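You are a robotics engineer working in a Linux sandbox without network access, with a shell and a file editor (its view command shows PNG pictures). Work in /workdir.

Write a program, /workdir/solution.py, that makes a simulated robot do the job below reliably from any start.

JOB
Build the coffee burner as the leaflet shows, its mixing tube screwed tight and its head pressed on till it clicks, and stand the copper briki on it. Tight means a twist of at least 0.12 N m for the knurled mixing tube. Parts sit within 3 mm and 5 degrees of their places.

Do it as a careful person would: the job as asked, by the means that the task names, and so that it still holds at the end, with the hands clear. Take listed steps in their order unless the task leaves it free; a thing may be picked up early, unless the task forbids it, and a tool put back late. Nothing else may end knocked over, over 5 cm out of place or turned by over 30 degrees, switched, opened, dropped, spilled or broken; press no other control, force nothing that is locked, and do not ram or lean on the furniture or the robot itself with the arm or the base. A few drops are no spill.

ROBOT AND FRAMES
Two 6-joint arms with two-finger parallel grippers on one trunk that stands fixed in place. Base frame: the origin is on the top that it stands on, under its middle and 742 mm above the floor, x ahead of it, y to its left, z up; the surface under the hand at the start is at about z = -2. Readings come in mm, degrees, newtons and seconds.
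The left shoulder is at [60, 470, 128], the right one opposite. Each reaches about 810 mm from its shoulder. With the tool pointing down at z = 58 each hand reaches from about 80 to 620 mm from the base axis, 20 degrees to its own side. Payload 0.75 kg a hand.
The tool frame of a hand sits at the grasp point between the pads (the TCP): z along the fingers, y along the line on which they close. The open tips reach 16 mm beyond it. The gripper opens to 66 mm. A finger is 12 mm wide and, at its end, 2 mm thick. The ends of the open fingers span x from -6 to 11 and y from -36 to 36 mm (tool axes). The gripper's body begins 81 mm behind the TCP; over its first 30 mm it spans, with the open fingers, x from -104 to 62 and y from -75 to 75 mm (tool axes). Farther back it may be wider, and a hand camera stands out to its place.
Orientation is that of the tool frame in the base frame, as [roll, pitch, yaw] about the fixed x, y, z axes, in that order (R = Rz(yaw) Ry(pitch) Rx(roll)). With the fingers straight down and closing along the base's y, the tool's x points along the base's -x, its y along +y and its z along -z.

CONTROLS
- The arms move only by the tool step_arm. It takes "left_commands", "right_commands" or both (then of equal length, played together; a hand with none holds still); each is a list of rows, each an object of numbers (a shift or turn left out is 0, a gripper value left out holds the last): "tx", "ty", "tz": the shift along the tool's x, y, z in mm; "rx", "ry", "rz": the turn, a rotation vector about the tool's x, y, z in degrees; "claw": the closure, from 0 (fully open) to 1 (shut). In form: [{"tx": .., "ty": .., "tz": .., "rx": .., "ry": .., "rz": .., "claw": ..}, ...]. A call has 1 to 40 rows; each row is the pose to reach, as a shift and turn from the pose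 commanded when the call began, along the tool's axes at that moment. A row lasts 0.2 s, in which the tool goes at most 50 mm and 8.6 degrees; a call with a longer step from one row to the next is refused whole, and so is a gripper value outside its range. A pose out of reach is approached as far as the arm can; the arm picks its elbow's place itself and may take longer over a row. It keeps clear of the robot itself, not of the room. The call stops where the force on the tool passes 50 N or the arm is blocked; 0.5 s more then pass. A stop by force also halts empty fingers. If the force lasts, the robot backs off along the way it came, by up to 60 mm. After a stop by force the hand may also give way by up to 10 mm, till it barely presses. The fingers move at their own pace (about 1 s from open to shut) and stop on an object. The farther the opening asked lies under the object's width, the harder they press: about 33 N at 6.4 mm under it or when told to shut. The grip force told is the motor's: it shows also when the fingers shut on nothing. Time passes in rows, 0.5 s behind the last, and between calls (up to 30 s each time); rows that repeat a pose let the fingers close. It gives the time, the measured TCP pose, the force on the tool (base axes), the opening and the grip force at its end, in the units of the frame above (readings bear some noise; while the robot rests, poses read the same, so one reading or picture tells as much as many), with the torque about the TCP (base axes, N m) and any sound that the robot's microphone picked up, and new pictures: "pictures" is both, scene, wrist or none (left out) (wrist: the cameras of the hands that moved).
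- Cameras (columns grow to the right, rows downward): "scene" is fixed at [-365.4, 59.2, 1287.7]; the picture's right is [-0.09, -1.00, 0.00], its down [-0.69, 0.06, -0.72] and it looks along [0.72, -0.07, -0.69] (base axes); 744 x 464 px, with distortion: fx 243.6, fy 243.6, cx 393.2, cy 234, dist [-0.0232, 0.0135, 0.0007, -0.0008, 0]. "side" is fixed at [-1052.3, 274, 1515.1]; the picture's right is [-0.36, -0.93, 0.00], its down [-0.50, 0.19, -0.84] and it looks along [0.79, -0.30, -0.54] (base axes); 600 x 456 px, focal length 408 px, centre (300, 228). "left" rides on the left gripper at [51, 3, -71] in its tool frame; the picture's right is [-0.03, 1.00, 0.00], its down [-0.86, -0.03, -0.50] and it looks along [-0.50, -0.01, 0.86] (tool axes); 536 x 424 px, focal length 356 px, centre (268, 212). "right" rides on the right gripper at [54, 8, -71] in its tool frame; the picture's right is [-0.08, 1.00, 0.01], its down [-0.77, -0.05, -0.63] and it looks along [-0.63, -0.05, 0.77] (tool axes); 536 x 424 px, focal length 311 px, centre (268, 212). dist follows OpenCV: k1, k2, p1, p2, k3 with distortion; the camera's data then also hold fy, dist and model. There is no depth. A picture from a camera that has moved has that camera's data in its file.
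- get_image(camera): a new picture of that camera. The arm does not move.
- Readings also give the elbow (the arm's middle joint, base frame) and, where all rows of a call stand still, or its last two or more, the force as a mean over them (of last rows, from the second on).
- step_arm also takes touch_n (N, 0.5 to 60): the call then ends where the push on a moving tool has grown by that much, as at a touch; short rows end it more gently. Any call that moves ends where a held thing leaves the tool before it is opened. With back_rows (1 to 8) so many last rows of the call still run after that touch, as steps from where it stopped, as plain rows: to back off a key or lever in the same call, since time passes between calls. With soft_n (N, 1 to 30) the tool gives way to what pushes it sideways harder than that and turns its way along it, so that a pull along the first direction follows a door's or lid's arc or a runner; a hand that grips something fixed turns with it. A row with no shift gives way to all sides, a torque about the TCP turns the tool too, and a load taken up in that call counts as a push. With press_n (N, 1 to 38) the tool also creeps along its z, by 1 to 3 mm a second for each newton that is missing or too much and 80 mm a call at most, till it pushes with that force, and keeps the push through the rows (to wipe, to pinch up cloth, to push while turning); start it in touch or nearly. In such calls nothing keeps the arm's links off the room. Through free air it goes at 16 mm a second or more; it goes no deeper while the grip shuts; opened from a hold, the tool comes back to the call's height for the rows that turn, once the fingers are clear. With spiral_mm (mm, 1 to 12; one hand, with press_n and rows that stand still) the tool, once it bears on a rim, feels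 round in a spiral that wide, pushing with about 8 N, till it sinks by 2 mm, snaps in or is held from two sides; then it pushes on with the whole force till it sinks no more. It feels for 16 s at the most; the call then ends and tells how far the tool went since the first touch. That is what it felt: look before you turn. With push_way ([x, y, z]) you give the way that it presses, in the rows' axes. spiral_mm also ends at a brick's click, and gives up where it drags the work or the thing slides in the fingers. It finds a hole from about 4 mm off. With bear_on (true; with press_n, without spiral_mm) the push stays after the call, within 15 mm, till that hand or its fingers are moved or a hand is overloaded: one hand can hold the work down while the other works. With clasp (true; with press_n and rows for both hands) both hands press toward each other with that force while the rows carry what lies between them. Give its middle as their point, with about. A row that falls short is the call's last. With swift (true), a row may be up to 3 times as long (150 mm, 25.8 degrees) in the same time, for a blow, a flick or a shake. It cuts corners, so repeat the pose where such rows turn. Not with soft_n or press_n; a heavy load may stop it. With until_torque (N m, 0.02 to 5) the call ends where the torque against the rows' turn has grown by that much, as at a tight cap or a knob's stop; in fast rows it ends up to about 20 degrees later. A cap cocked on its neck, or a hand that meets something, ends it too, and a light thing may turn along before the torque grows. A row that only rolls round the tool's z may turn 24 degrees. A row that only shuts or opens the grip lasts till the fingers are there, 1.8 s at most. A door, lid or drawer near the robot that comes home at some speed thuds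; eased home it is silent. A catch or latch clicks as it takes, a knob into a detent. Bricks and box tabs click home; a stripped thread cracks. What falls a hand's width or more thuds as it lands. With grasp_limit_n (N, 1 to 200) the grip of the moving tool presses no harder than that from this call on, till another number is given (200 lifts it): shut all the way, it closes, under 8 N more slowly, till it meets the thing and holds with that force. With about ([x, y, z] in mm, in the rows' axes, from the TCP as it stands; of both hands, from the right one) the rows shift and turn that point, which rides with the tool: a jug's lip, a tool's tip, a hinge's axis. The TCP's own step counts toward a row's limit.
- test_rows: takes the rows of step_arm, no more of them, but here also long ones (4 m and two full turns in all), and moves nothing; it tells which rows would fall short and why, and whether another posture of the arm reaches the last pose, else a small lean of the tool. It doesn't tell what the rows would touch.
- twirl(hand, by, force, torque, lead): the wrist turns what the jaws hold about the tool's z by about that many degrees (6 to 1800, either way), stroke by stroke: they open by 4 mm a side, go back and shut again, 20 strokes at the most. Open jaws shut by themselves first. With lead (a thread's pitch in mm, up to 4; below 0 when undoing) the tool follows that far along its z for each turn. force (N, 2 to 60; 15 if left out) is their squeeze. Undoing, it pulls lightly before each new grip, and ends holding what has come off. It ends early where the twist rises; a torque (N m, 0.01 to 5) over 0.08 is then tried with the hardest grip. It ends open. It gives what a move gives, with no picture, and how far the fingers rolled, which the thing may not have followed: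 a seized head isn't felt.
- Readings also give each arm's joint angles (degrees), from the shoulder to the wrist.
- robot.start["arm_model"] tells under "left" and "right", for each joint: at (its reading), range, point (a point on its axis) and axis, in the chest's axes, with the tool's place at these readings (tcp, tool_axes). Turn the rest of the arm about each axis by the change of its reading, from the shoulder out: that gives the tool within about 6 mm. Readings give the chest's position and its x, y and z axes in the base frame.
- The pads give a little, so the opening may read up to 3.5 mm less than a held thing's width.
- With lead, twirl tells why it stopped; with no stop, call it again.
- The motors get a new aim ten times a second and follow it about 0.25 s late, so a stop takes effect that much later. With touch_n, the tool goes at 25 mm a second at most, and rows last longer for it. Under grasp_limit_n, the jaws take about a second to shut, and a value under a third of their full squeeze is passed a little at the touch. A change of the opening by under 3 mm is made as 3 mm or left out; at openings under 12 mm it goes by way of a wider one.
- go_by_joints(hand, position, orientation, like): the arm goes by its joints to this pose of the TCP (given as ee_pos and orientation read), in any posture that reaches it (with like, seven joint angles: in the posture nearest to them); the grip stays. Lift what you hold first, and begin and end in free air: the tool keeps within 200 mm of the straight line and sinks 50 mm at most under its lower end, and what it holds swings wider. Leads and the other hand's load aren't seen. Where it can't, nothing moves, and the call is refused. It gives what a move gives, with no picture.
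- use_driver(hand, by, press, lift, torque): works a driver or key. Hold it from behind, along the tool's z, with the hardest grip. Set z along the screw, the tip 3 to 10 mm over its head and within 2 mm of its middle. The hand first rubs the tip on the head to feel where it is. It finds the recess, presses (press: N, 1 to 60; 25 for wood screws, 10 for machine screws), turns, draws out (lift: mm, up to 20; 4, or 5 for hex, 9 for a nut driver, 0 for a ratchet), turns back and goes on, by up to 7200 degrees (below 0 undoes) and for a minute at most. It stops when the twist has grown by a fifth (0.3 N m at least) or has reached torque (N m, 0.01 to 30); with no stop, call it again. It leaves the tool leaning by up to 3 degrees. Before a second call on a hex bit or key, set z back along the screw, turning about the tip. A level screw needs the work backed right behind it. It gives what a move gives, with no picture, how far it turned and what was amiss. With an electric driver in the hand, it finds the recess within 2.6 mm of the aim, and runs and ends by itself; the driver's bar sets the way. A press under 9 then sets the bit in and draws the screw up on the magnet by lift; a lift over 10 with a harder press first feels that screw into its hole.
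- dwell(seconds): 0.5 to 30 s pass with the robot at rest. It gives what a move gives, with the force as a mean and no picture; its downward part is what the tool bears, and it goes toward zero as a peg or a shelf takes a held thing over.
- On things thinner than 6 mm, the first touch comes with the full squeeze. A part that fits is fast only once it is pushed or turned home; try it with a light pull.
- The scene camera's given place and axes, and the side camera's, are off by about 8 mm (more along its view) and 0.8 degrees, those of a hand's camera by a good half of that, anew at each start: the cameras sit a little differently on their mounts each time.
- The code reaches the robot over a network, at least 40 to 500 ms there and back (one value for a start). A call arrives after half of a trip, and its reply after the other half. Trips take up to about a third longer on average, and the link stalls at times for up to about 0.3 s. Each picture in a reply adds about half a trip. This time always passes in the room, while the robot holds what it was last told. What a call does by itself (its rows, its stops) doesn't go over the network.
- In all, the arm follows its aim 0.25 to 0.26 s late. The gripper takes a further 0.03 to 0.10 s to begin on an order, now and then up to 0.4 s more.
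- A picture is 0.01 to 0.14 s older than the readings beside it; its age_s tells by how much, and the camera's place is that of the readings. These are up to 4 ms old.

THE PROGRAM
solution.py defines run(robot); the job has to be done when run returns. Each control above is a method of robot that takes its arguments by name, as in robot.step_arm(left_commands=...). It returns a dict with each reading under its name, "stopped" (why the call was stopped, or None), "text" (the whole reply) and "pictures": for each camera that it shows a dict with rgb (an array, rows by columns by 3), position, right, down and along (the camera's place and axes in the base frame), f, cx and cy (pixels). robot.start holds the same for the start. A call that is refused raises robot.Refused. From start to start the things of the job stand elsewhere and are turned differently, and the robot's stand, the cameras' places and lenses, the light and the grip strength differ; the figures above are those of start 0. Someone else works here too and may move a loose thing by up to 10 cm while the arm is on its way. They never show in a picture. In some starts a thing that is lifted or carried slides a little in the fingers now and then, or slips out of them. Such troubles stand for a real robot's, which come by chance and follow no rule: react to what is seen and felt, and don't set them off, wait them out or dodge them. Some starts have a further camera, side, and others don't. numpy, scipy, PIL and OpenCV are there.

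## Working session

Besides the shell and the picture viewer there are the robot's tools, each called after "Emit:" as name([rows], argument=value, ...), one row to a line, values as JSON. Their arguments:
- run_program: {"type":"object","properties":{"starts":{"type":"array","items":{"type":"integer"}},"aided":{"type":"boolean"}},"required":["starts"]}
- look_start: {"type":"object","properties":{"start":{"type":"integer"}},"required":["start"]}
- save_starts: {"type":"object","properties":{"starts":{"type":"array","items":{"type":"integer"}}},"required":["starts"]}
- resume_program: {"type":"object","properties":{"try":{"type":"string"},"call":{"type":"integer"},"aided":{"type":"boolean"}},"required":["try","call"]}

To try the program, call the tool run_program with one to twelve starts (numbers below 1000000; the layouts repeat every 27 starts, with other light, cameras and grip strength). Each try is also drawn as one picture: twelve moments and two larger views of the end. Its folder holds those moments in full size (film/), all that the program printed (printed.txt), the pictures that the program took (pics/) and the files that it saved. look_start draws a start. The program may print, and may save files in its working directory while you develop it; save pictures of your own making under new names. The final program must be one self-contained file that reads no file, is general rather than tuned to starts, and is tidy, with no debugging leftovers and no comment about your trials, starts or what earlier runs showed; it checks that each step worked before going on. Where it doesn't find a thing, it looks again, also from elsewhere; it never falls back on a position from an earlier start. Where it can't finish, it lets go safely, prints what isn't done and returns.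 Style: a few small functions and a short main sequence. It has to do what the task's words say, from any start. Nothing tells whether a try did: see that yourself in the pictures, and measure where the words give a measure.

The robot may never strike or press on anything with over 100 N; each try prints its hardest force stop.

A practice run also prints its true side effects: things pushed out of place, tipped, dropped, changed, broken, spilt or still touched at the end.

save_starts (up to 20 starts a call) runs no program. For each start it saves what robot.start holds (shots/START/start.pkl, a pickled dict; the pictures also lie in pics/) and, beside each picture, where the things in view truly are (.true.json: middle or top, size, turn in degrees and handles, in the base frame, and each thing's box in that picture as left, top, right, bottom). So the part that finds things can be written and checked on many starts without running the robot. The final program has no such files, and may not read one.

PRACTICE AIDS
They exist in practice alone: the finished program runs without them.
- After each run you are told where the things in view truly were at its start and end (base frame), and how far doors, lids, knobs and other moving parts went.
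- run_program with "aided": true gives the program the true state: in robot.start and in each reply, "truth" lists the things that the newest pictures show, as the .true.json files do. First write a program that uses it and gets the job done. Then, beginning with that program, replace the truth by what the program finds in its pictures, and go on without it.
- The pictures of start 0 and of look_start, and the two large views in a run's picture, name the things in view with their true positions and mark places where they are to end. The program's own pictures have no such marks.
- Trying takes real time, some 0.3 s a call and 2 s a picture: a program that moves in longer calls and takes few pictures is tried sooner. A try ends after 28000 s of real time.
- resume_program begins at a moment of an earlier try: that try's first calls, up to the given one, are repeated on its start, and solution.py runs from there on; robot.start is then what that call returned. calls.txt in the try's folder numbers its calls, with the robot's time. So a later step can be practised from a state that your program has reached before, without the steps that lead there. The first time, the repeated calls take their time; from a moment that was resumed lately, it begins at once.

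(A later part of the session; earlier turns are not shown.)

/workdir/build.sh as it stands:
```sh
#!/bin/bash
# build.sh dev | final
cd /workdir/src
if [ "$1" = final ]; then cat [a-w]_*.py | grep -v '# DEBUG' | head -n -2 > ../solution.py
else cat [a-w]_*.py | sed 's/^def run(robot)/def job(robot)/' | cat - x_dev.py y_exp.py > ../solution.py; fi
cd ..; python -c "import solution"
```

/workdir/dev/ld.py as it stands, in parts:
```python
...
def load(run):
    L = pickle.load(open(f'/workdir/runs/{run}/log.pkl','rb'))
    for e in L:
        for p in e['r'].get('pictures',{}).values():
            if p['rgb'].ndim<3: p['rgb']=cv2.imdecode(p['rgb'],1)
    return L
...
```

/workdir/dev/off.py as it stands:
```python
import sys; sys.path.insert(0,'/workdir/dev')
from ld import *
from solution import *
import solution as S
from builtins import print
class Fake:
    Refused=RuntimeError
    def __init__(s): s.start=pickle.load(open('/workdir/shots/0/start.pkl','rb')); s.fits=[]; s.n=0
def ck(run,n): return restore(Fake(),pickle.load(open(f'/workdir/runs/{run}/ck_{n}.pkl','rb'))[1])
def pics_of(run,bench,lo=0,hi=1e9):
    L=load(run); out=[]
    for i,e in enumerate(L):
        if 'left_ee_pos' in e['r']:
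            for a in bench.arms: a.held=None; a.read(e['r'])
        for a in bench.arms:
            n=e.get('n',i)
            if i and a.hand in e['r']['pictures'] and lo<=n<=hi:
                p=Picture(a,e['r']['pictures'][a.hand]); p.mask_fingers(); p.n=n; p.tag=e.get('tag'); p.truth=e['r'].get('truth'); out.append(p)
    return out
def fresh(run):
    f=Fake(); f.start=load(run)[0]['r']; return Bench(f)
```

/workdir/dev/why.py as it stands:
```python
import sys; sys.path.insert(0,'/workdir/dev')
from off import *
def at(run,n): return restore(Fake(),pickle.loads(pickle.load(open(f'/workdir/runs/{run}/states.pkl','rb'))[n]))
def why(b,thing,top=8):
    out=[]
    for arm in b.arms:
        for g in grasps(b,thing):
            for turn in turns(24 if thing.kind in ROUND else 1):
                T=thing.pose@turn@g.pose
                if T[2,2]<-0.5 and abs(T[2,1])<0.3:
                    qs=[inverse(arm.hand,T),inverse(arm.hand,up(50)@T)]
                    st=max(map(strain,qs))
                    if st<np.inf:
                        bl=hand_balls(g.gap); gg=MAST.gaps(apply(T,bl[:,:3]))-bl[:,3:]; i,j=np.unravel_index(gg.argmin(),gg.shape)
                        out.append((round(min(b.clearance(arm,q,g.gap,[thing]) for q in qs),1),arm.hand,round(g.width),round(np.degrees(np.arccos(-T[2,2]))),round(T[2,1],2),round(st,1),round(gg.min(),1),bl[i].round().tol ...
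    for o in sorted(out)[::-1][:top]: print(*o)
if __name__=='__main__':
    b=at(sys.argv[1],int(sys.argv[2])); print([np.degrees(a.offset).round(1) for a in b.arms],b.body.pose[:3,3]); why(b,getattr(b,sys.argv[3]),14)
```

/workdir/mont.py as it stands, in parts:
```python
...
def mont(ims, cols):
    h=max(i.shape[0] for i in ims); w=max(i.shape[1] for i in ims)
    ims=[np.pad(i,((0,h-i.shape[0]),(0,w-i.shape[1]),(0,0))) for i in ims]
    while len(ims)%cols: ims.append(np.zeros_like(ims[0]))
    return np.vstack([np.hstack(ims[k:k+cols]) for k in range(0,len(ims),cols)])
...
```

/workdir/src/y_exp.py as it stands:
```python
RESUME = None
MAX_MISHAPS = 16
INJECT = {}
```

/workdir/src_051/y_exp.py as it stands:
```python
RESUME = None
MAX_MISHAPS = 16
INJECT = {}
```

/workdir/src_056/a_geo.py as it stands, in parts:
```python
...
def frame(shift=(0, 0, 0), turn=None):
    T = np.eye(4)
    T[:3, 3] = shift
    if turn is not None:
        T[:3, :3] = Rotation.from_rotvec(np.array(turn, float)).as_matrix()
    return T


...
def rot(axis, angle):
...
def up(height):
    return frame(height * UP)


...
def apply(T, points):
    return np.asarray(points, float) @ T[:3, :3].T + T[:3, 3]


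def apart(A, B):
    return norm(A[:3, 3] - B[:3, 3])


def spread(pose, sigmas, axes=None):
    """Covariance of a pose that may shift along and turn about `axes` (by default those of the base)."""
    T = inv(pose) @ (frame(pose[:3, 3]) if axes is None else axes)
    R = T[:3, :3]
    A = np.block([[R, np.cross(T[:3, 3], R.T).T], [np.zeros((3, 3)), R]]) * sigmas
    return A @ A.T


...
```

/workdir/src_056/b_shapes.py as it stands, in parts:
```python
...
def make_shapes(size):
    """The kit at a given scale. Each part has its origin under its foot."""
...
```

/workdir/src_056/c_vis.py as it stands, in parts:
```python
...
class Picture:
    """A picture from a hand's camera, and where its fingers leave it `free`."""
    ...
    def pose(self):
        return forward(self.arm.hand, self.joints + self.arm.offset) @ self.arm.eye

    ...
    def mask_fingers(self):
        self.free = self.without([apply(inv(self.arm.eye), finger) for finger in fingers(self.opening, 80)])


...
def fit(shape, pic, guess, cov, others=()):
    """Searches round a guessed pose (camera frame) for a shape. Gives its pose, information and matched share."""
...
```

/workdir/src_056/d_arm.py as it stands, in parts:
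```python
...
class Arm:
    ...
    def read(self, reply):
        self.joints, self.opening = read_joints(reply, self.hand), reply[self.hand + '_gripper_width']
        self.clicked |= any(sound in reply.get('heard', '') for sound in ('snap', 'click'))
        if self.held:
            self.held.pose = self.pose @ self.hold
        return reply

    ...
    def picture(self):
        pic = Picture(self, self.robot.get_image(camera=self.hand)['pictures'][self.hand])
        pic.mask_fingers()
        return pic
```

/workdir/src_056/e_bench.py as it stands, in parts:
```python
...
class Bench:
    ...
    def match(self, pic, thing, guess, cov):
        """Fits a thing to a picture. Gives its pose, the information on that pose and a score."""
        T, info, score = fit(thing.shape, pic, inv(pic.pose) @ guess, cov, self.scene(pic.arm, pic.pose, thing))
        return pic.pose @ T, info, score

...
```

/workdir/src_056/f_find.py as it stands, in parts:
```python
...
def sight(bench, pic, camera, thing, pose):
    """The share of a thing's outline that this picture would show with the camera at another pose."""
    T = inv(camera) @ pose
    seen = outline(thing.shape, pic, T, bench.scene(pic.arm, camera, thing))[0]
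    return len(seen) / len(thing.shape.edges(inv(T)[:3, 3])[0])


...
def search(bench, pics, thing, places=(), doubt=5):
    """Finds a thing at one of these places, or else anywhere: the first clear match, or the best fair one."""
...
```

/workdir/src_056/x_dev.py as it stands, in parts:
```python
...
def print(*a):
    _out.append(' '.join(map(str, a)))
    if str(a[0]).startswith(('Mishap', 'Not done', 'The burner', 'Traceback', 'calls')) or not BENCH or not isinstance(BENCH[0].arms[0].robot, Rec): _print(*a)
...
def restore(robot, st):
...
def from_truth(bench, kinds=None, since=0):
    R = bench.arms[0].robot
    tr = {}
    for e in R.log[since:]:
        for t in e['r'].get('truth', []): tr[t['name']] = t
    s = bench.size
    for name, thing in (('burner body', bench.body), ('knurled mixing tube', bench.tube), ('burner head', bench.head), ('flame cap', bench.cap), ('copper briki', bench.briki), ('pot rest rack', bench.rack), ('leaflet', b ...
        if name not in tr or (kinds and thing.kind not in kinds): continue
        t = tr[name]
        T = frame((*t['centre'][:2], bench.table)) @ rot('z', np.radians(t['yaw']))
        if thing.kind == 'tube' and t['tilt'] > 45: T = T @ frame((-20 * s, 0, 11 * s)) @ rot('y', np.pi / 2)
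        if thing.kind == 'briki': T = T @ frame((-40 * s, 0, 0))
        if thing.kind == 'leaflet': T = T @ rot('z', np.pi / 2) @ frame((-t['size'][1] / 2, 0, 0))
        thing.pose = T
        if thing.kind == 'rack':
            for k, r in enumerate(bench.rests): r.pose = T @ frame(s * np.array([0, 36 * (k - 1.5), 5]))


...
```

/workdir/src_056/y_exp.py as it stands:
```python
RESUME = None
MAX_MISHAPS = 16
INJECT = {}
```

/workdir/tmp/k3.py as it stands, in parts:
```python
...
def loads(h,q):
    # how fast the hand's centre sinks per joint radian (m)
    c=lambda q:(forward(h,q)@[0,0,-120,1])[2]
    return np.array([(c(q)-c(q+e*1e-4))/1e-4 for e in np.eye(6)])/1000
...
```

View /workdir/runs/057_start302/film.png

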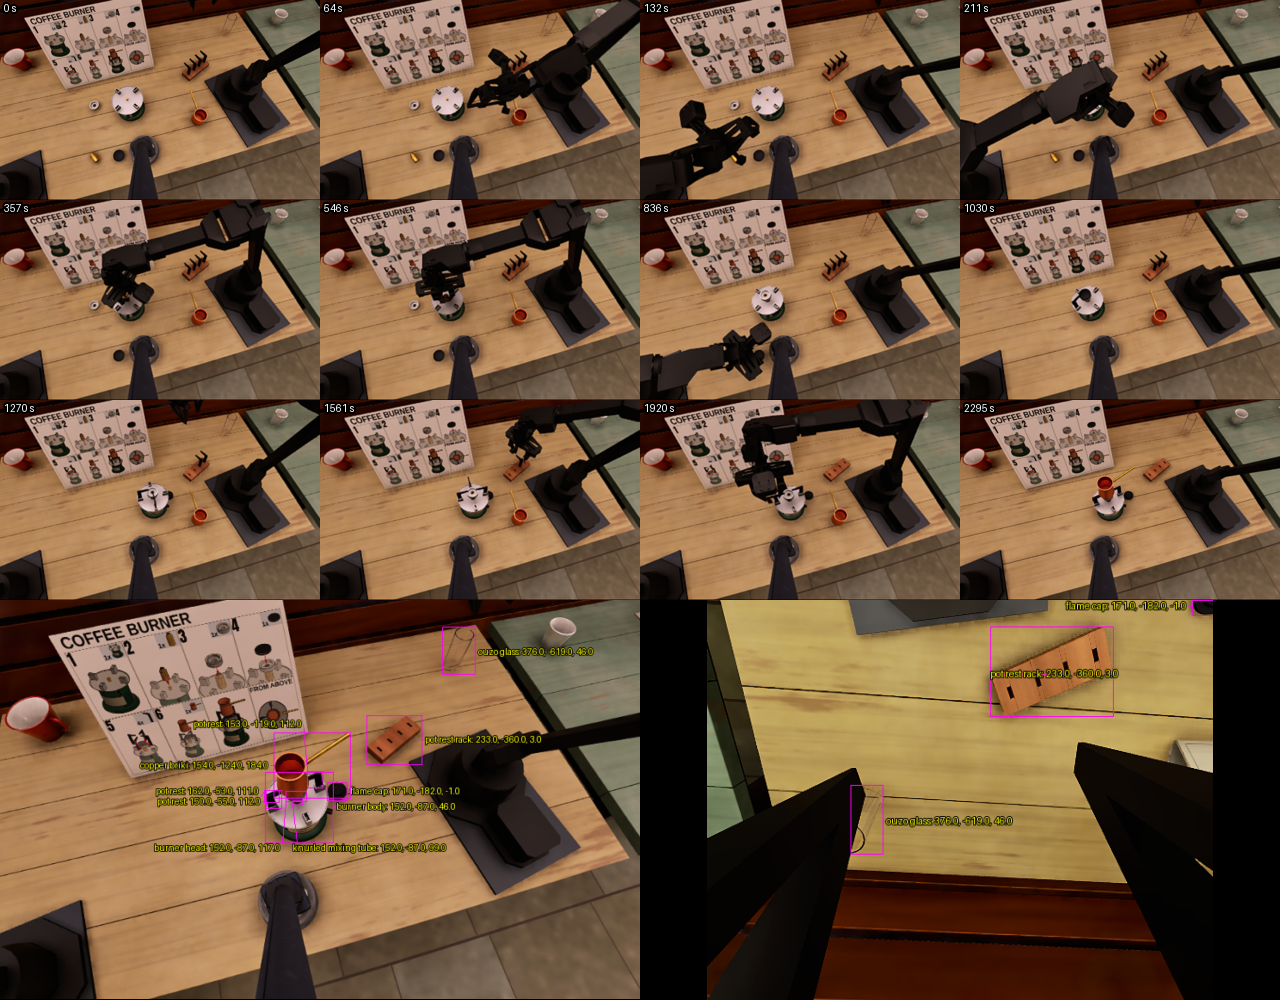

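```bash
cd /workdir; ls runs/057_start302; ls runs/057_start302/pics | wc -l; ls runs/057_start302/pics | sed -n '1,6p;200,204p'; cat dev/ms.py; cat mont.py
```

```text
calls.txt
film
film.png
pics
printed.txt
solution.py
462
000_left.json
000_left.png
000_right.json
000_right.png
000_scene.json
000_scene.png
229_right.png
281_right.json
281_right.png
287_right.json
287_right.png
"""ms.py run:n[,n..] ... [-c]: montage of fits across runs"""
import sys; sys.path.insert(0,'/workdir/dev')
from sh import *
import glob
a=[x for x in sys.argv[1:] if x[0]!='-']; crop='-c' in sys.argv; raw='-r' in sys.argv
N=sum(len(x.split(':')[1].split(',')) for x in a); cols=2 if N in(1,2,4) else 3 if N<=9 else 4 if N<=16 else 6; ims=[]; W=1200
for x in a:
    run,ns=x.split(':'); run=run.replace('_','_start') if 'start' not in run else run
    L=pickle.load(open(f'/workdir/runs/{run}/log.pkl','rb')); F=pickle.load(open(f'/workdir/runs/{run}/fits.pkl','rb')); SH={}
    for n in map(int,ns.split(',')):
        e=[e for e in L if e['n']==n and e['r']['pictures']][0]; p=list(e['r']['pictures'].values())[0]; it=[]; txt=''; rgb=cv2.imdecode(p['rgb'],1); free=None
        for f in {(f['n'],f['kind']):f for f in F}.values():
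            if f['n']==n and not raw:
                if f['size'] not in SH: SH[f['size']]=dict(S.make_shapes(f['size']),mast=S.MAST,pedestal=S.PEDESTAL,leaflet=S.LEAFLET)
                sh=SH[f['size']]; b=S.inv(f['cam']); it.append((sh[f['kind']],b@f['pose'],[(sh[k],b@T) for k,T in f['others']])); txt+=' %s %.2f'%(f['kind'],f['score'])
                class P: pass
                q=P(); q.opening=f['opening']; q.arm=P(); q.arm.eye=f['eye']; q.f=p['f']; q.centre=np.array([267.5,211.5]); q.project=lambda x:S.Picture.project(q,x); q.without=lambda x:S.Picture.without(q,x); q.free=np.ones(rgb.shape[:2],np.uint8); S.Picture.mask_fingers(q); free=q.free
        im=draw(rgb,it,p['f'],crop=crop,free=free); k=W/cols/max(im.shape[:2]); im=cv2.resize(im,None,fx=k,fy=k,interpolation=cv2.INTER_AREA)
        cv2.putText(im,'%s#%d'%(run.split('start')[1],n)+txt,(3,14),0,.5,(0,255,0),1); ims.append(im)
show('a.png',ims,min(cols,len(ims)))
#!/usr/bin/env python3
"""mont.py out cols scale files...  (file may be path@x0,y0,x1,y1)"""
import sys, cv2, numpy as np, os
def mont(ims, cols):
    h=max(i.shape[0] for i in ims); w=max(i.shape[1] for i in ims)
    ims=[np.pad(i,((0,h-i.shape[0]),(0,w-i.shape[1]),(0,0))) for i in ims]
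    while len(ims)%cols: ims.append(np.zeros_like(ims[0]))
    return np.vstack([np.hstack(ims[k:k+cols]) for k in range(0,len(ims),cols)])
if __name__=='__main__':
    out,cols,sc=sys.argv[1],int(sys.argv[2]),float(sys.argv[3]); ims=[]
    g=float(os.environ.get('GAMMA',1))
    for f in sys.argv[4:]:
        p,_,b=f.partition('@'); im=cv2.imread(p)
        if b: x0,y0,x1,y1=map(int,b.split(',')); im=im[y0:y1,x0:x1]
        if g!=1: im=(255*(im/255.)**g).astype(np.uint8)
        im=cv2.resize(im,None,fx=sc,fy=sc,interpolation=cv2.INTER_CUBIC if sc>1 else cv2.INTER_AREA)
        cv2.putText(im,os.path.basename(p)[:-4],(3,14),0,0.5,(0,255,0),1); ims.append(im)
    cv2.imwrite(out,mont(ims,cols))
```

```bash
cd /workdir; awk '$2>940 && $2<1300' runs/057_start302/calls.txt | grep -v step_arm | awk '{printf "%s(%d) ", $1, $2}'; echo; ls runs/057_start302/film
```

```text
562(941) 564(945) 566(946) 568(949) 570(951) 572(953) 574(955) 576(958) 578(960) 580(962) 584(968) 586(970) 588(972) 590(975) 592(977) 594(979) 596(981) 598(983) 601(993) 603(996) 605(998) 607(1001) 613(1010) 615(1012) 617(1015) 619(1017) 621(1019) 623(1021) 625(1023) 627(1025) 631(1031) 633(1033) 635(1035) 637(1037) 639(1039) 641(1041) 643(1043) 645(1046) 648(1055) 650(1057) 653(1061) 655(1063) 657(1066) 660(1069) 662(1071) 665(1074) 667(1076) 669(1081) 671(1084) 675(1093) 677(1095) 680(1098) 682(1102) 685(1107) 687(1110) 698(1130) 700(1132) 703(1138) 705(1140) 708(1145) 710(1147) 713(1150) 715(1152) 725(1170) 756(1213) 758(1217) 763(1227) 765(1232) 767(1233) 769(1236) 771(1238) 773(1240) 775(1242) 777(1244) 779(1246) 781(1248) 785(1254) 787(1256) 789(1258) 791(1260) 793(1262) 795(1265) 797(1267) 799(1269) 
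00_0s.png
01_64s.png
02_132s.png
03_211s.png
04_357s.png
05_546s.png
06_836s.png
07_1030s.png
08_1270s.png
09_1561s.png
10_1920s.png
11_2295s.png
```

```bash
cd /workdir; sed -n '725,764p' runs/057_start302/calls.txt | awk '{printf "%s:%s:%s ", $1,$2,substr($4,1,4)}'; echo; ls runs/057_start302/pics | grep png | awk -F_ '$1>690 && $1<770' | tr '\n' ' '; P=runs/057_start302/pics; python mont.py tmp/a.png 3 0.75 $(for n in 713 715 725 756 758 765; do ls $P/${n}_*.png; done)
```

```text
725:1170.9:get_ 726:1172.4:step 727:1174.1:step 728:1175.3:step 729:1176.3:step 730:1177.4:step 731:1178.5:step 732:1179.5:step 733:1180.6:step 734:1181.7:step 735:1182.7:step 736:1183.8:step 737:1184.8:step 738:1185.9:step 739:1187.0:step 740:1188.0:step 741:1189.1:step 742:1190.2:step 743:1191.2:step 744:1192.7:step 745:1194.1:step 746:1195.6:step 747:1197.0:step 748:1199.9:step 749:1201.3:step 750:1204.2:step 751:1205.6:step 752:1208.5:step 753:1209.9:step 754:1211.8:step 755:1213.0:step 756:1213.2:get_ 757:1217.1:step 758:1217.2:get_ 759:1221.6:step 760:1223.0:step 761:1225.1:step 762:1226.4:step 763:1227.2:go_b 764:1231.5:step 
691_right.png 693_right.png 695_right.png 697_right.png 700_right.png 702_right.png 705_right.png 707_right.png 709_right.png 712_right.png 714_right.png 717_right.png 719_right.png 721_right.png 724_right.png 728_right.png 730_right.png 733_right.png 735_right.png 738_right.png 740_right.png 751_right.png 753_right.png 756_right.png 758_right.png 762_right.png 764_right.png 767_right.png 769_right.png ls: cannot access 'runs/057_start302/pics/713_*.png': No such file or directory
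ls: cannot access 'runs/057_start302/pics/715_*.png': No such file or directory
ls: cannot access 'runs/057_start302/pics/725_*.png': No such file or directory
ls: cannot access 'runs/057_start302/pics/765_*.png': No such file or directory
```

View /workdir/tmp/a.png

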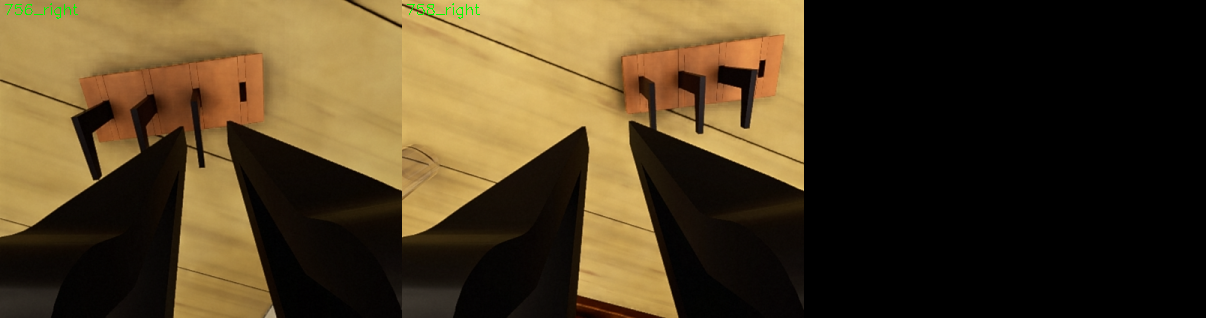

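```bash
cd /workdir; cat > dev/fp.py <<'E'
"""fp.py 057_302 n,n,.. : montage of a final-build run's pictures by call number"""
import sys,glob,os
run=sys.argv[1].replace('_','_start'); R=f'/workdir/runs/{run}'
calls=[int(l.split()[0]) for l in open(R+'/calls.txt') if 'get_image' in l]
pics=sorted([p for p in glob.glob(R+'/pics/*.png') if not os.path.basename(p).startswith('000')],key=lambda p:int(os.path.basename(p).split('_')[0]))
print(len(calls),len(pics)); m=dict(zip(calls,pics)); ns=list(map(int,sys.argv[2].split(',')))
cols=2 if len(ns) in (2,4) else 3 if len(ns)<=9 else 4
os.system(f'cd /workdir; python mont.py tmp/a.png {cols} {1200/536/cols} '+' '.join(m[n] for n in ns))
E
python dev/fp.py 057_302 698,713,715,725,756,758
```

```text
227 227
```

View /workdir/tmp/a.png

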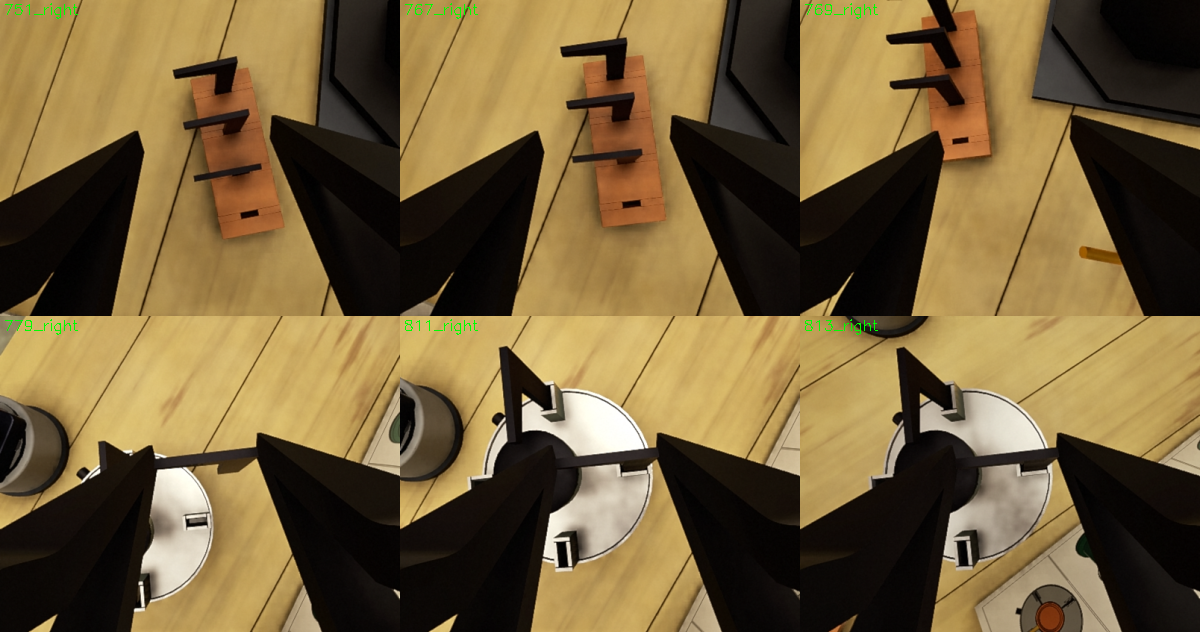

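```bash
cd /workdir; awk '$2>1268' runs/057_start302/calls.txt | grep -v step_arm | awk '{printf "%s ", $1}' | cut -c1-400; echo; cat dev/ins.py; python - <<'E'
import glob,re,collections
rows=[]
for f in sorted(glob.glob('/workdir/runs/0[345]*_start*/out.txt')):
    kind=None; cur=None
    L=open(f).read().split('\n')
    for i,l in enumerate(L):
        if l.startswith('=='): kind=l.split()[2]; tgt=l
        if ' over ' in l and kind=='rest':
            z=float(tgt.split('[')[-1].strip(']').split()[2])
            if z<50: continue
            hs=[];j=i+1
            while j<len(L) and ('land' in L[j] or 'sunk' in L[j] or 'heard' in L[j]):
                if 'sunk' in L[j]: hs.append(None)
                elif 'land' in L[j] and hs: hs[-1]=float(L[j].split()[2])
                j+=1
            nxt=[x for x in L[j:j+8] if 'seat' in x or 'Mishap' in x or 'in hand' in x][:1]
            rows.append((f.split('/')[3],l.split()[0],re.search(r' w (\S+)',tgt).group(1),hs,nxt))
print(len(rows),collections.Counter(len(r[3]) for r in rows))
for r in rows:
    if len(r[3])>2 or (r[3] and r[3][-1] and r[3][-1]>4): print(*r[:4],r[4][0][:60] if r[4] else '')
E
```

```text
799 802 804 813 815 817 824 826 828 830 832 834 836 838 841 843 845 847 849 851 853 855 857 885 887 891 893 901 929 931 934 936 946 958 960 963 973 975 988 1017 1019 1038 1067 1069 1100 1121 1123 1139 1154 1156 1170 1172 1202 1204 1219 1221 1223 1237 1239 1255 1257 1273 1275 1296 1298 1300 1317 1319 1330 1332 1348 1350 1352 1354 1375 1377 1378 1380 1383 1391 1402 1404 1407 1423 1425 

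"""ins.py glob kind: one line per placing"""
import sys,glob,re
for r in sorted(glob.glob(f'/workdir/runs/{sys.argv[1]}')):
    for blk in open(r+'/out.txt').read().split('== ')[1:]:
        h=blk.split('\n')[0].split()
        if h[1]!=sys.argv[2] or 'in hand' not in blk: continue
        f=lambda p:' '.join('%.1f'%float(x) if i or p[:4]=='seat' else x for i,x in enumerate(re.findall(r'-?\d+\.\d*',(re.findall(p+r'(.*)',blk) or [''])[-1])))
        print(r.split('start')[1],h[0],h[3],h[4][0],h[6],h[8],'| hand',f('in hand '+h[1]),'| tries',blk.count('sunk'),'|',f('look '+h[1])[:4],'seat',f('seat '+h[1]),'MISHAP' if 'Mishap' in blk else '')
391 Counter({1: 238, 3: 63, 0: 36, 4: 25, 2: 17, 5: 12})
030_start208 #525 4.0 [None, None, None, None]    seat rest [-0.16 -0.05  0.29 -0.12 -1.95  0.5 ]
031_start215 #420 3.1 [5.4, 5.1, 4.3]    seat rest [ 0.99 -0.61 -0.51  1.13  1.23 -0.28]
033_start217 #243 3.8 [6.4, 5.9, 4.3]    seat rest [ 2.06  0.69  0.17 -0.1   1.89 -0.4 ]
033_start217 #373 3.8 [6.0, 5.2, 3.2]    seat rest [-0.6   0.55  0.9  -3.7   2.84  0.01]
033_start218 #340 4.3 [22.9, 4.6, 2.6]    seat rest [ 0.35  2.43  1.24 -0.36  2.33 -0.22]
033_start218 #444 4.3 [23.6, 23.6, 23.4, 23.3, 23.0] Mishap: the rest does not go into its seat
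033_start218 #479 3.1 [21.6, 6.4, 5.8]    seat rest [ 0.23  1.03  1.71 -1.77  2.49 -0.05]
033_start218 #517 4.3 [21.7, 21.9, 21.7, 21.5, 21.4] Mishap: the rest does not go into its seat
033_start218 #536 3.1 [21.9, 22.0, 21.7, 21.9, 21.7] Mishap: the rest does not go into its seat
033_start218 #555 3.1 [27.6, 27.7, 27.4, 27.3, 27.1] Mishap: the rest does not go into its seat
033_start218 #574 3.1 [23.4, 23.0, 23.0, 23.0, 22.7] Mishap: the rest does not go into its seat
033_start218 #608 3.1 [23.2, 23.3, 23.1, 23.0, 22.8] Mishap: the rest does not go into its seat
033_start218 #632 3.1 [23.0, 22.9, 22.9, 22.6, 22.4] Mishap: the rest does not go into its seat
033_start218 #652 3.1 [23.1, 22.9, 22.9, 22.8, 22.5] Mishap: the rest does not go into its seat
033_start218 #676 3.1 [23.0, 22.8, 22.6, 22.6, 22.3] Mishap: the rest does not go into its seat
033_start218 #695 3.1 [22.9, 23.1, 22.8, 22.8, 22.5] Mishap: the rest does not go into its seat
033_start218 #725 3.1 [22.6, 22.5, 22.3, 21.8, 21.8] Mishap: the rest does not go into its seat
033_start218 #752 3.1 [22.2, 22.1, 1.0]    seat rest [-0.87 -6.09 -0.57  2.79  0.42  0.06]
033_start218 #793 4.3 [22.1, 22.3, 22.4, 22.0, 22.1] Mishap: the rest does not go into its seat
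034_start222 #411 39.7 [4.9, 5.1, 5.0]    seat rest [ 0.46  0.24  1.8  -2.13 -0.36 -0.02]
034_start222 #444 3.7 [20.1, 20.2, 4.4]    seat rest [ 0.04  0.34  1.25 -0.53  0.1   0.25]
034_start223 #758 13.6 [20.6, 20.2, 19.8, 18.8] 
035_start224 #416 44.0 [4.8, 4.7, 4.7]    seat rest [-0.46 -0.51  1.41  2.37 -1.59 -0.65]
035_start224 #482 44.0 [5.4, 5.5, 5.6]    seat rest [ 0.72  0.71  0.92  0.46  0.21 -0.46]
035_start225 #617 42.6 [20.5, 20.8, 3.1]    seat rest [ 0.61 -0.6   0.44  0.78  0.19  0.05]
035_start226 #530 3.8 [13.9, 14.1, 13.8, 14.0]    #541 in hand rest 0.83 [-0.52 -0.51  0.37] [-0.68  0.71 -
035_start226 #552 3.8 [14.4]    #559 in hand rest 0.83 [ 0.72  0.6  -0.55] [ 0.6  -0.68 -
035_start226 #568 3.8 [13.6, 13.3, 13.4, 13.3]    #580 in hand rest 0.86 [-0.49 -0.49  0.52] [-0.6   0.65 -
035_start226 #589 3.8 [14.8, 14.7, 14.5, 14.5]    #600 in hand rest 0.85 [-0.05 -0.14  0.04] [-0.24  0.19 -
035_start226 #621 3.8 [13.0, 12.7, 12.7, 0.3]    seat rest [-0.25  2.13 -1.59 -0.4   0.84  0.21]
035_start226 #675 40.5 [20.2]    #681 in hand rest 0.8 [-0.03  0.06 -0.23] [-0.26 -0.25  0
035_start226 #688 40.5 [18.8, 18.8, 18.5, 18.6]    #699 in hand rest 0.8 [ 0.83 -0.64 -0.12] [-0.71 -0.88  0
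035_start227 #566 40.0 [5.3, 5.3, 5.3]    seat rest [ 0.21 -0.8   1.48  2.01 -0.31 -0.15]
036_start231 #528 41.5 [21.2, 21.4, 21.5, 3.3]    seat rest [ 0.86  0.39 -0.01 -0.17  0.04  0.88]
036_start231 #592 41.5 [4.4, 4.5, 4.5]    seat rest [-0.59 -0.38 -0.2   0.36 -1.89 -0.36]
036_start233 #622 4.1 [6.4, 6.3, 6.0]    seat rest [-0.27 -0.27 -1.28  1.   -1.34  0.54]
036_start235 #468 42.8 [11.1, 10.5, 10.0]    seat rest [ 0.21  0.9   1.55 -2.14 -0.6   0.17]
036_start236 #582 4.0 [19.8, 19.4]    #589 in hand rest 0.85 [1.21 0.59 0.02] [ 0.45 -0.64 -0.1
036_start236 #831 42.8 [20.3, 20.4, 4.4]    seat rest [ 0.63  0.85  0.28  0.01 -0.53  0.85]
036_start236 #906 42.8 [8.3, 6.7, 5.9]    seat rest [ 1.28  1.97 -0.32 -1.18 -0.52 -0.34]
036_start238 #485 45.2 [4.3, 4.5, 4.3]    seat rest [-0.49  0.95  0.95  0.1   0.24 -0.4 ]
036_start238 #533 45.2 [6.5, 4.7, 3.1]    seat rest [ 0.58 -0.04  1.99  2.51 -0.1  -0.42]
036_start239 #517 43.8 [7.3, 7.0, 5.1]    seat rest [ 0.27 -0.41  1.8   2.17 -0.2  -0.1 ]
037_start240 #570 41.7 [18.0, 15.6, 6.8]    seat rest [-0.9   0.4  -0.21  0.05 -1.38  1.45]
037_start241 #452 43.8 [9.5, 9.5, 8.4]    seat rest [-0.12 -0.48 -0.06  0.49 -1.11  1.69]
038_start243 #488 42.8 [6.8, 6.8, 6.6]    seat rest [ 0.35 -0.4   0.9  -0.27  0.09  0.27]
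038_start244 #563 40.7 [5.5, 5.4, 5.5]    seat rest [-0.18 -1.5   0.62  1.49 -0.06 -0.18]
038_start244 #608 40.7 [4.1, 4.3, 4.4]    seat rest [ 0.19  0.48  0.06 -0.32 -0.12 -0.44]
038_start246 #465 43.9 [22.4]    #470 in hand rest 0.94 [ 0.11 -0.04  0.27] [-0.12 -0.03  
038_start246 #472 43.9 [22.7, 22.9, 23.0, 22.9]    #483 in hand rest 0.88 [-0.02 -0.45  0.24] [-0.52 -0.    
041_start251 #537 43.9 [7.5, 5.8, 4.8]    seat rest [ 0.38 -1.45  0.84  1.71 -0.39  0.02]
041_start252 #484 42.6 [5.4, 5.3, 5.4]    seat rest [-0.69 -0.58  0.36  0.44 -0.56 -0.15]
042_start259 #610 4.3 [28.9, 28.8, 28.8]    #618 in hand rest 0.75 [2.1  1.55 0.99] [ 0.64 -1.05  0.1
042_start259 #636 4.3 [8.2, 7.8, 8.0]    seat rest [ 0.83 -0.38  0.43 -0.13 -0.19  0.07]
042_start260 #651 4.1 [5.3, 5.3, 5.3]    seat rest [-0.58 -0.51  0.72 -2.52 -1.6   0.36]
042_start262 #591 42.7 [20.9, 20.6, 20.4, 20.5]    #603 in hand rest 0.77 [-0.1  -0.05  0.19] [-0.06  0.16 -
042_start262 #605 42.7 [21.1, 20.8, 20.7, 20.6]    #616 in hand rest 0.84 [-0.59 -0.25  0.04] [-0.23  0.59  
042_start262 #709 42.7 [4.7, 4.5, 4.6]    seat rest [ 0.68 -1.51  1.28  1.87 -0.87  0.08]
042_start263 #770 14.1 [21.8, 9.2, 5.5] Mishap: the rest is not seen where it should be
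042_start264 #655 41.5 [7.0, 6.9, 6.8]    seat rest [-0.27 -0.04 -0.14  0.54 -2.08 -0.44]
042_start265 #534 45.2 [22.7, 22.6, 22.6, 22.4]    #545 in hand rest 0.87 [ 0.09 -0.27  0.18] [-0.29 -0.09 -
042_start265 #549 45.2 [22.8, 22.8, 22.9, 22.6]    #560 in hand rest 0.88 [ 0.14 -0.11  0.12] [-0.17 -0.12 -
043_start267 #702 41.7 [20.4, 20.1, 20.1, 19.9]    #713 in hand rest 0.85 [-0.11 -0.1   0.29] [-0.16 -0.02 -
043_start267 #730 41.7 [20.3, 20.0, 20.1, 19.8]    #741 in hand rest 0.85 [-0.03  0.06  0.14] [-0.05 -0.03 -
043_start268 #700 4.1 [22.3, 22.0, 3.5]    seat rest [-0.09  0.02  0.49 -0.84 -1.63  0.42]
043_start270 #485 42.8 [4.8, 4.3, 4.2]    seat rest [-0.52  1.56  0.8  -1.47 -2.56  0.38]
043_start270 #516 42.8 [5.0, 5.2, 5.3]    seat rest [-0.55  0.25  0.14 -0.16 -0.04  0.12]
043_start270 #768 14.1 [5.3, 5.5, 5.6]    seat rest [-0.04  1.2   0.42 -1.43  0.17  0.2 ]
045_start272 #540 45.4 [11.4, 9.8, 9.5]    seat rest [ 0.23 -0.01  0.12 -0.18 -0.    0.25]
045_start272 #592 45.4 [20.8, 20.8, 0.7]    seat rest [-0.05  0.82  0.75 -0.5  -0.03  0.66]
045_start273 #487 44.0 [5.7, 5.8, 5.6]    seat rest [ 0.91  0.24  0.45 -0.43 -0.26  0.26]
045_start273 #575 44.0 [8.5, 7.2, 6.8]    seat rest [ 0.63 -1.55  0.68  1.43 -0.25  0.14]
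045_start274 #832 14.5 [7.6, 7.6, 7.5]    seat rest [-0.25  1.09  1.03 -2.03 -2.12  0.36]
045_start275 #517 40.2 [4.5, 4.5, 4.3]    seat rest [ 0.38  0.4   1.01 -0.34 -0.03 -0.11]
045_start277 #510 41.2 [6.6, 6.5, 6.2]    seat rest [-0.64  0.41 -0.21 -0.18 -1.53  0.85]
045_start277 #616 3.9 [20.3, 20.2, 4.3]    seat rest [-0.04 -0.25  0.08 -0.01 -0.56  0.07]
045_start278 #487 44.0 [5.5, 5.5, 5.5]    seat rest [-0.86  0.83 -0.43 -0.98 -0.87 -0.47]
045_start278 #533 44.0 [7.2, 4.8, 4.5]    seat rest [-0.89 -0.7  -0.5   0.76 -0.88  0.66]
049_start280 #466 40.5 [6.3, 6.4, 6.6]    seat rest [ 0.44 -0.97  0.43  1.68 -1.11  0.38]
049_start280 #503 3.8 [20.7, 20.7, 20.9, 20.9]    #514 in hand rest 0.86 [1.33 1.33 0.71] [ 0.69 -0.62  0.0
049_start280 #550 40.5 [4.6, 4.9, 4.6]    seat rest [ 0.7  -0.86  0.64  0.62 -0.39 -0.04]
049_start280 #585 3.8 [26.3, 13.5, 13.0, 12.3]    #598 in hand rest 0.89 [ 0.09 -0.03 -0.43] [-0.17 -0.17  
049_start280 #602 3.8 [12.5, 11.3, 9.5]    seat rest [-0.54  1.02  0.65 -0.7  -0.18  0.45]
049_start284 #568 43.5 [6.4, 6.5, 6.3]    seat rest [ 0.52  1.07  0.64 -1.73 -0.37 -0.44]
049_start284 #600 43.5 [21.5, 21.4, 2.0]    seat rest [ 0.17  0.41  0.72 -0.1  -0.    0.12]
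049_start285 #601 41.5 [5.1, 5.0, 5.4]    seat rest [ 0.02  0.33  0.14  0.03 -0.25  0.19]
049_start287 #569 43.3 [6.3, 6.2, 5.8]    seat rest [ 0.31  1.68  0.6  -1.55 -0.15 -0.05]
049_start287 #684 4.1 [22.1, 22.1, 22.4, 22.4]    #695 in hand rest 0.9 [ 0.02 -0.02 -0.5 ] [ 0.16  0.13 -0
049_start287 #709 4.1 [28.1, 28.1, 28.0, 27.7]    #719 in hand rest 0.92 [-2.7   4.13 -2.85] [ 3.1   1.98 -
049_start287 #725 4.1 [4.6, 4.7, 4.7]    seat rest [ 0.6  -1.43  0.59  1.24 -0.04 -0.11]
052_start291 #440 41.5 [8.8, 8.9, 9.2]    seat rest [ 0.21  0.03 -0.05  0.04  0.16  0.46]
052_start295 #455 43.8 [5.8, 5.8, 5.6]    seat rest [ 1.44  0.29  0.74  0.07 -0.41  0.36]
052_start295 #547 43.8 [20.7, 20.6, 20.5]    #556 in hand rest 0.68 [ 0.28 -0.18  0.69] [-0.1   0.11  
052_start295 #560 43.8 [21.7, 21.4, 21.5, 21.4]    #571 in hand rest 0.73 [ 0.33 -0.61  1.19] [-0.23  0.38  
052_start295 #580 43.8 [22.3, 22.6, 22.7, 22.6]    #591 in hand rest 0.77 [ 0.1  -0.42  0.62] [-0.25  0.26  
052_start295 #593 43.8 [23.3, 22.9, 23.0, 22.9]    #604 in hand rest 0.79 [-0.06 -0.15  0.28] [-0.15  0.22  
052_start295 #622 43.8 [23.5, 23.5, 3.6]    seat rest [ 0.02 -0.04  0.37  0.36  0.07  0.74]
052_start295 #674 4.1 [29.7, 29.6, 29.5, 29.9]    #684 in hand rest 0.46 [ 0.02 -0.14 -0.21] [-0.05 -0.11  
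052_start295 #705 4.1 [29.0, 29.4, 29.5]    #713 in hand rest 0.56 [ 0.19  5.59 -8.47] [ 0.19 -0.28  
052_start295 #795 4.1 [20.8, 20.3, 20.7, 20.3]    #806 in hand rest 0.45 [-1.39  3.34 -1.31] [1.96 1.04 0.0
052_start295 #817 4.1 [20.5, 20.9, 20.7]    #826 in hand rest 0.58 [-0.14  0.41  0.19] [0.36 0.04 0.0
052_start295 #833 4.1 [20.9, 20.8, 20.6]    #842 in hand rest 0.65 [ 0.04  4.35 -3.94] [ 1.49  0.   -
052_start295 #848 4.1 [20.5, 20.4, 20.4]    #858 in hand rest 0.72 [ 0.04 -0.11 -0.31] [ 0.21 -0.04  
052_start295 #869 4.1 [19.1, 19.0, 19.0, 19.0] Mishap: the rest does not go into its seat
```

```bash
cd /workdir; cat > dev/rel.py <<'E'
"""rel.py run:n ...: true poses of parts near the body, in the body's frame"""
import sys,pickle,numpy as np
for x in sys.argv[1:]:
    run,n=x.split(':'); L=pickle.load(open(f"/workdir/runs/{run.replace('_','_start')}/log.pkl",'rb')); b=None
    for e in L:
        for t in e['r'].get('truth',[]):
            if t['name']=='burner body': b=t
        if e['n']==int(n): break
    a=np.radians(b['yaw']); R=np.array([[np.cos(a),np.sin(a),0],[-np.sin(a),np.cos(a),0],[0,0,1]])
    print(x,b['centre'],b['tilt'],[(t['name'].split()[-1],(R@(np.array(t['centre'])-b['centre'])).round().tolist(),(t['yaw']-b['yaw'])%360,t['tilt']) for t in e['r']['truth'] if t['name'] in('pot rest',) and np.hypot(*(np.array(t['centre'])-b['centre'])[:2])<80])
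E
python dev/rel.py 035_226:538 035_226:556 035_226:597 035_226:696 049_280:595 034_223:768 052_295:878; python dev/fp.py 057_302 804,813,815,817,885,901,929,946,960
```

```text
035_226:538 [237.0, 107.0, 45.0] 0 [('rest', [33.0, -0.0, 66.0], 1.0, 0), ('rest', [3.0, -29.0, 86.0], 271.0, 5)]
035_226:556 [237.0, 107.0, 45.0] 0 [('rest', [33.0, -0.0, 66.0], 1.0, 0), ('rest', [4.0, -29.0, 86.0], 271.0, 3)]
035_226:597 [237.0, 107.0, 45.0] 0 [('rest', [33.0, -0.0, 66.0], 1.0, 0), ('rest', [3.0, -25.0, 87.0], 272.0, 6)]
035_226:696 [237.0, 107.0, 45.0] 0 [('rest', [33.0, -0.0, 66.0], 1.0, 0), ('rest', [1.0, -34.0, 66.0], 270.0, 0), ('rest', [-2.0, 31.0, 85.0], 94.0, 2)]
049_280:595 [238.0, 104.0, 45.0] 0 [('rest', [33.0, -0.0, 66.0], 0.0, 3), ('rest', [-0.0, -33.0, 66.0], 270.0, 0), ('rest', [-1.0, 34.0, 66.0], 90.0, 0), ('rest', [-32.0, 0.0, 70.0], 180.0, 5)]
034_223:768 [183.0, 118.0, 52.0] 0 [('rest', [1.0, 35.0, 68.0], 89.0, 0), ('rest', [38.0, -4.0, 92.0], 0.0, 14), ('rest', [-35.0, 1.0, 68.0], 180.0, 0), ('rest', [-1.0, -34.0, 68.0], 270.0, 3)]
052_295:878 [186.0, 122.0, 55.0] 0 [('rest', [37.0, 0.0, 71.0], 0.0, 0), ('rest', [1.0, 37.0, 71.0], 91.0, 0), ('rest', [-36.0, -0.0, 71.0], 180.0, 0), ('rest', [-3.0, -38.0, 114.0], 270.0, 6)]
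227 227
```

View /workdir/tmp/a.png

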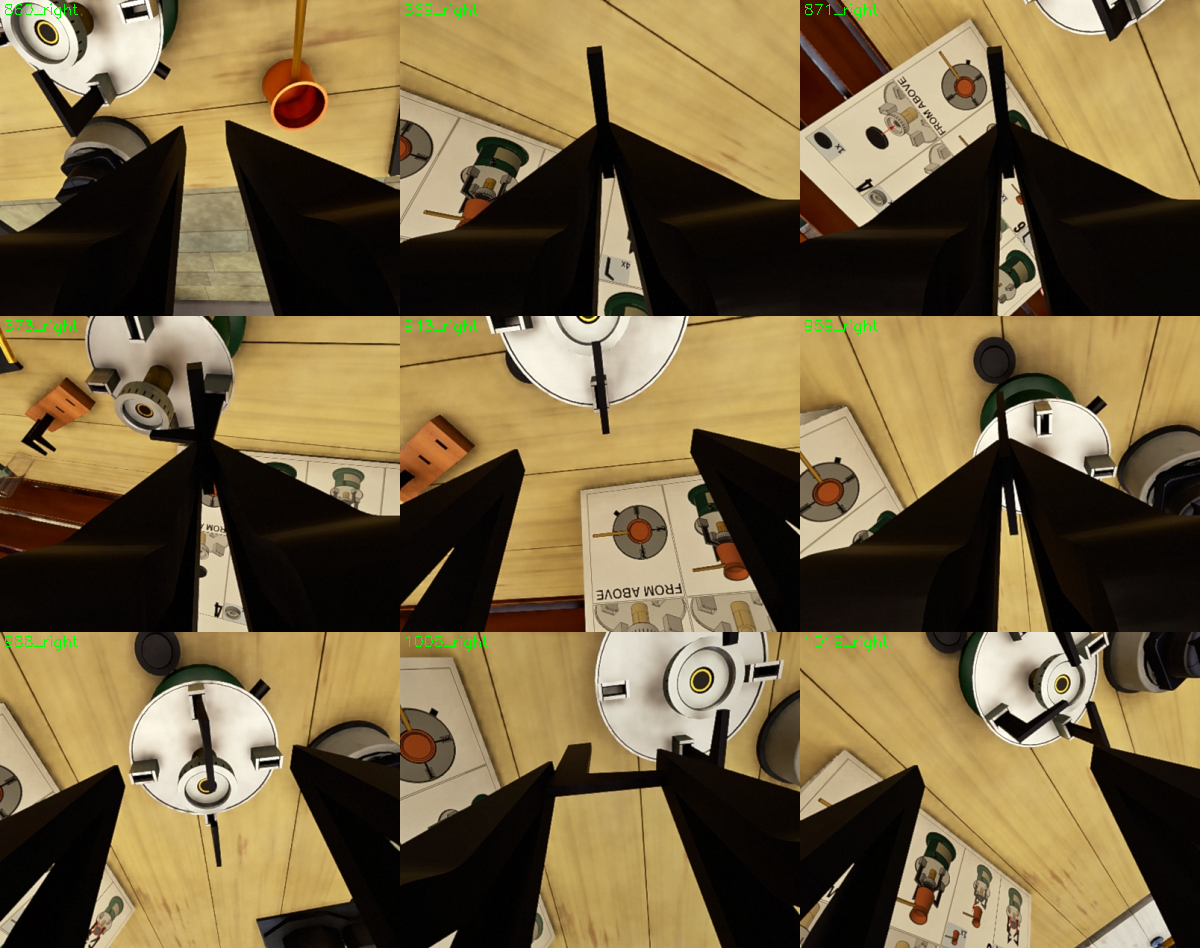

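```bash
cd /workdir; ./build.sh; nproc; cat > tmp/t3.py <<'E'
import sys; sys.path.insert(0,'/workdir/dev')
from why import *
import glob,re
from multiprocessing import Pool
def job(run):
    out=[]
    ns=[int(m) for m in re.findall(r'#(\d+) in hand rest',open(f'/workdir/runs/{run}/out.txt').read())]
    L={e['n']:e for e in load(run)}; ST=pickle.load(open(f'/workdir/runs/{run}/states.pkl','rb'))
    for n in ns:
        b=restore(Fake(),pickle.loads(ST[n-1])); arm=[a for a in b.arms if a.held][0]
        if apart(arm.held.pose,b.body.pose@up(135))>110: continue
        pic=Picture(arm,L[n]['r']['pictures'][arm.hand]); pic.mask_fingers(); pic.n=n
        body=b.body; r=[]
        for T in (body.pose,up(25)@body.pose):
            r.append(b.match(pic,body,T,spread(T,(4,4,2,.02,.02,.06),T@up(100)))[2])
        out.append((run[-3:],n,round(arm.opening),round(sight(b,pic,pic.pose,body,up(25)@body.pose),2),round(r[0],2),round(r[1],2)))
    return out
runs=[r.split('/')[-1] for r in sorted(glob.glob('/workdir/runs/04[2359]_*')+glob.glob('/workdir/runs/052*'))]
with Pool(3) as p: R=sum(p.map(job,runs),[])
print(len(R),np.percentile([r[4] for r in R],[1,5,50]),np.percentile([r[5] for r in R],[50,95,99]))
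for r in sorted(R,key=lambda r:r[4]-r[5])[:12]: print(*r)
E
python tmp/t3.py
```

```text
2
179 [0.   0.   0.78] [0.24 0.38 0.42]
274 826 13 0.11 0.0 0.34
263 847 13 0.1 0.0 0.06
259 591 3 0.0 0.0 0.0
259 618 3 0.02 0.0 0.0
263 515 3 0.0 0.0 0.0
268 692 3 0.02 0.0 0.0
269 551 3 0.0 0.0 0.0
276 444 2 0.0 0.0 0.0
276 577 2 0.0 0.0 0.0
277 538 3 0.01 0.0 0.0
277 612 3 0.02 0.0 0.0
280 496 2 0.0 0.0 0.0
```

```bash
cd /workdir; cat runs/057_start302/pics/811_right.json | head -c 600; echo; cat > tmp/t4.py <<'E'
import sys; sys.path.insert(0,'/workdir/dev')
from why import *
import json
sh=make_shapes(0.925)['body']
b=at('049_start280',400); arm=b.arms[1]; arm.opening=39
for n in (779,811,813):
    j=json.load(open(f'/workdir/runs/057_start302/pics/{n}_right.json')); j['rgb']=cv2.imread(f'/workdir/runs/057_start302/pics/{n}_right.png')[...,::-1]
    cam=np.eye(4); cam[:3,:3]=np.array([j['right'],j['down'],j['along']]).T; cam[:3,3]=j['position']
    pic=Picture(arm,j); pic.free=cv2.erode((cv2.blur(j['rgb'].max(2),(5,5))>45).astype(np.uint8),np.ones((7,7)))
    best=(0,)
    for z in (0,20,40):
      for dy in (-60,-30,0,30):
        for yaw in (-174,-154,-134):
            G=frame((184,-15+dy,-7+z))@rot('z',np.radians(yaw))
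            if n==813: G=cam@rel
            T,_,s=fit(sh,pic,inv(cam)@G,spread(G,(15,15,10,.08,.08,.12),G@up(100)))
            if s>best[0]: best=(s,cam@T)
    rel=inv(cam)@best[1]
    print(n,round(best[0],2),apply(best[1],(0,0,92)).round(),np.degrees(Rotation.from_matrix(best[1][:3,:3]).as_euler('xyz')).round(1),cam[:3,3])
E
python tmp/t4.py
```

```text
{"position": [233.9, 13.9, 264.0], "right": [0.932, 0.3604, -0.0389], "down": [0.3558, -0.9302, -0.0903], "along": [-0.0687, 0.0703, -0.9952], "f": 317.8, "cx": 268.0, "cy": 212.0, "age_s": 0.033}
779 0.86 [188. -16.  98.] [  -3.1    1.5 -153.4] [232.8  16.4 278.6]
811 0.89 [200.  15. 115.] [  -3.1    6.1 -153.2] [233.9  13.9 264. ]
813 0.84 [217. -79. 137.] [   0.5   16.7 -127. ] [222.5 -81.2 290.1]
```

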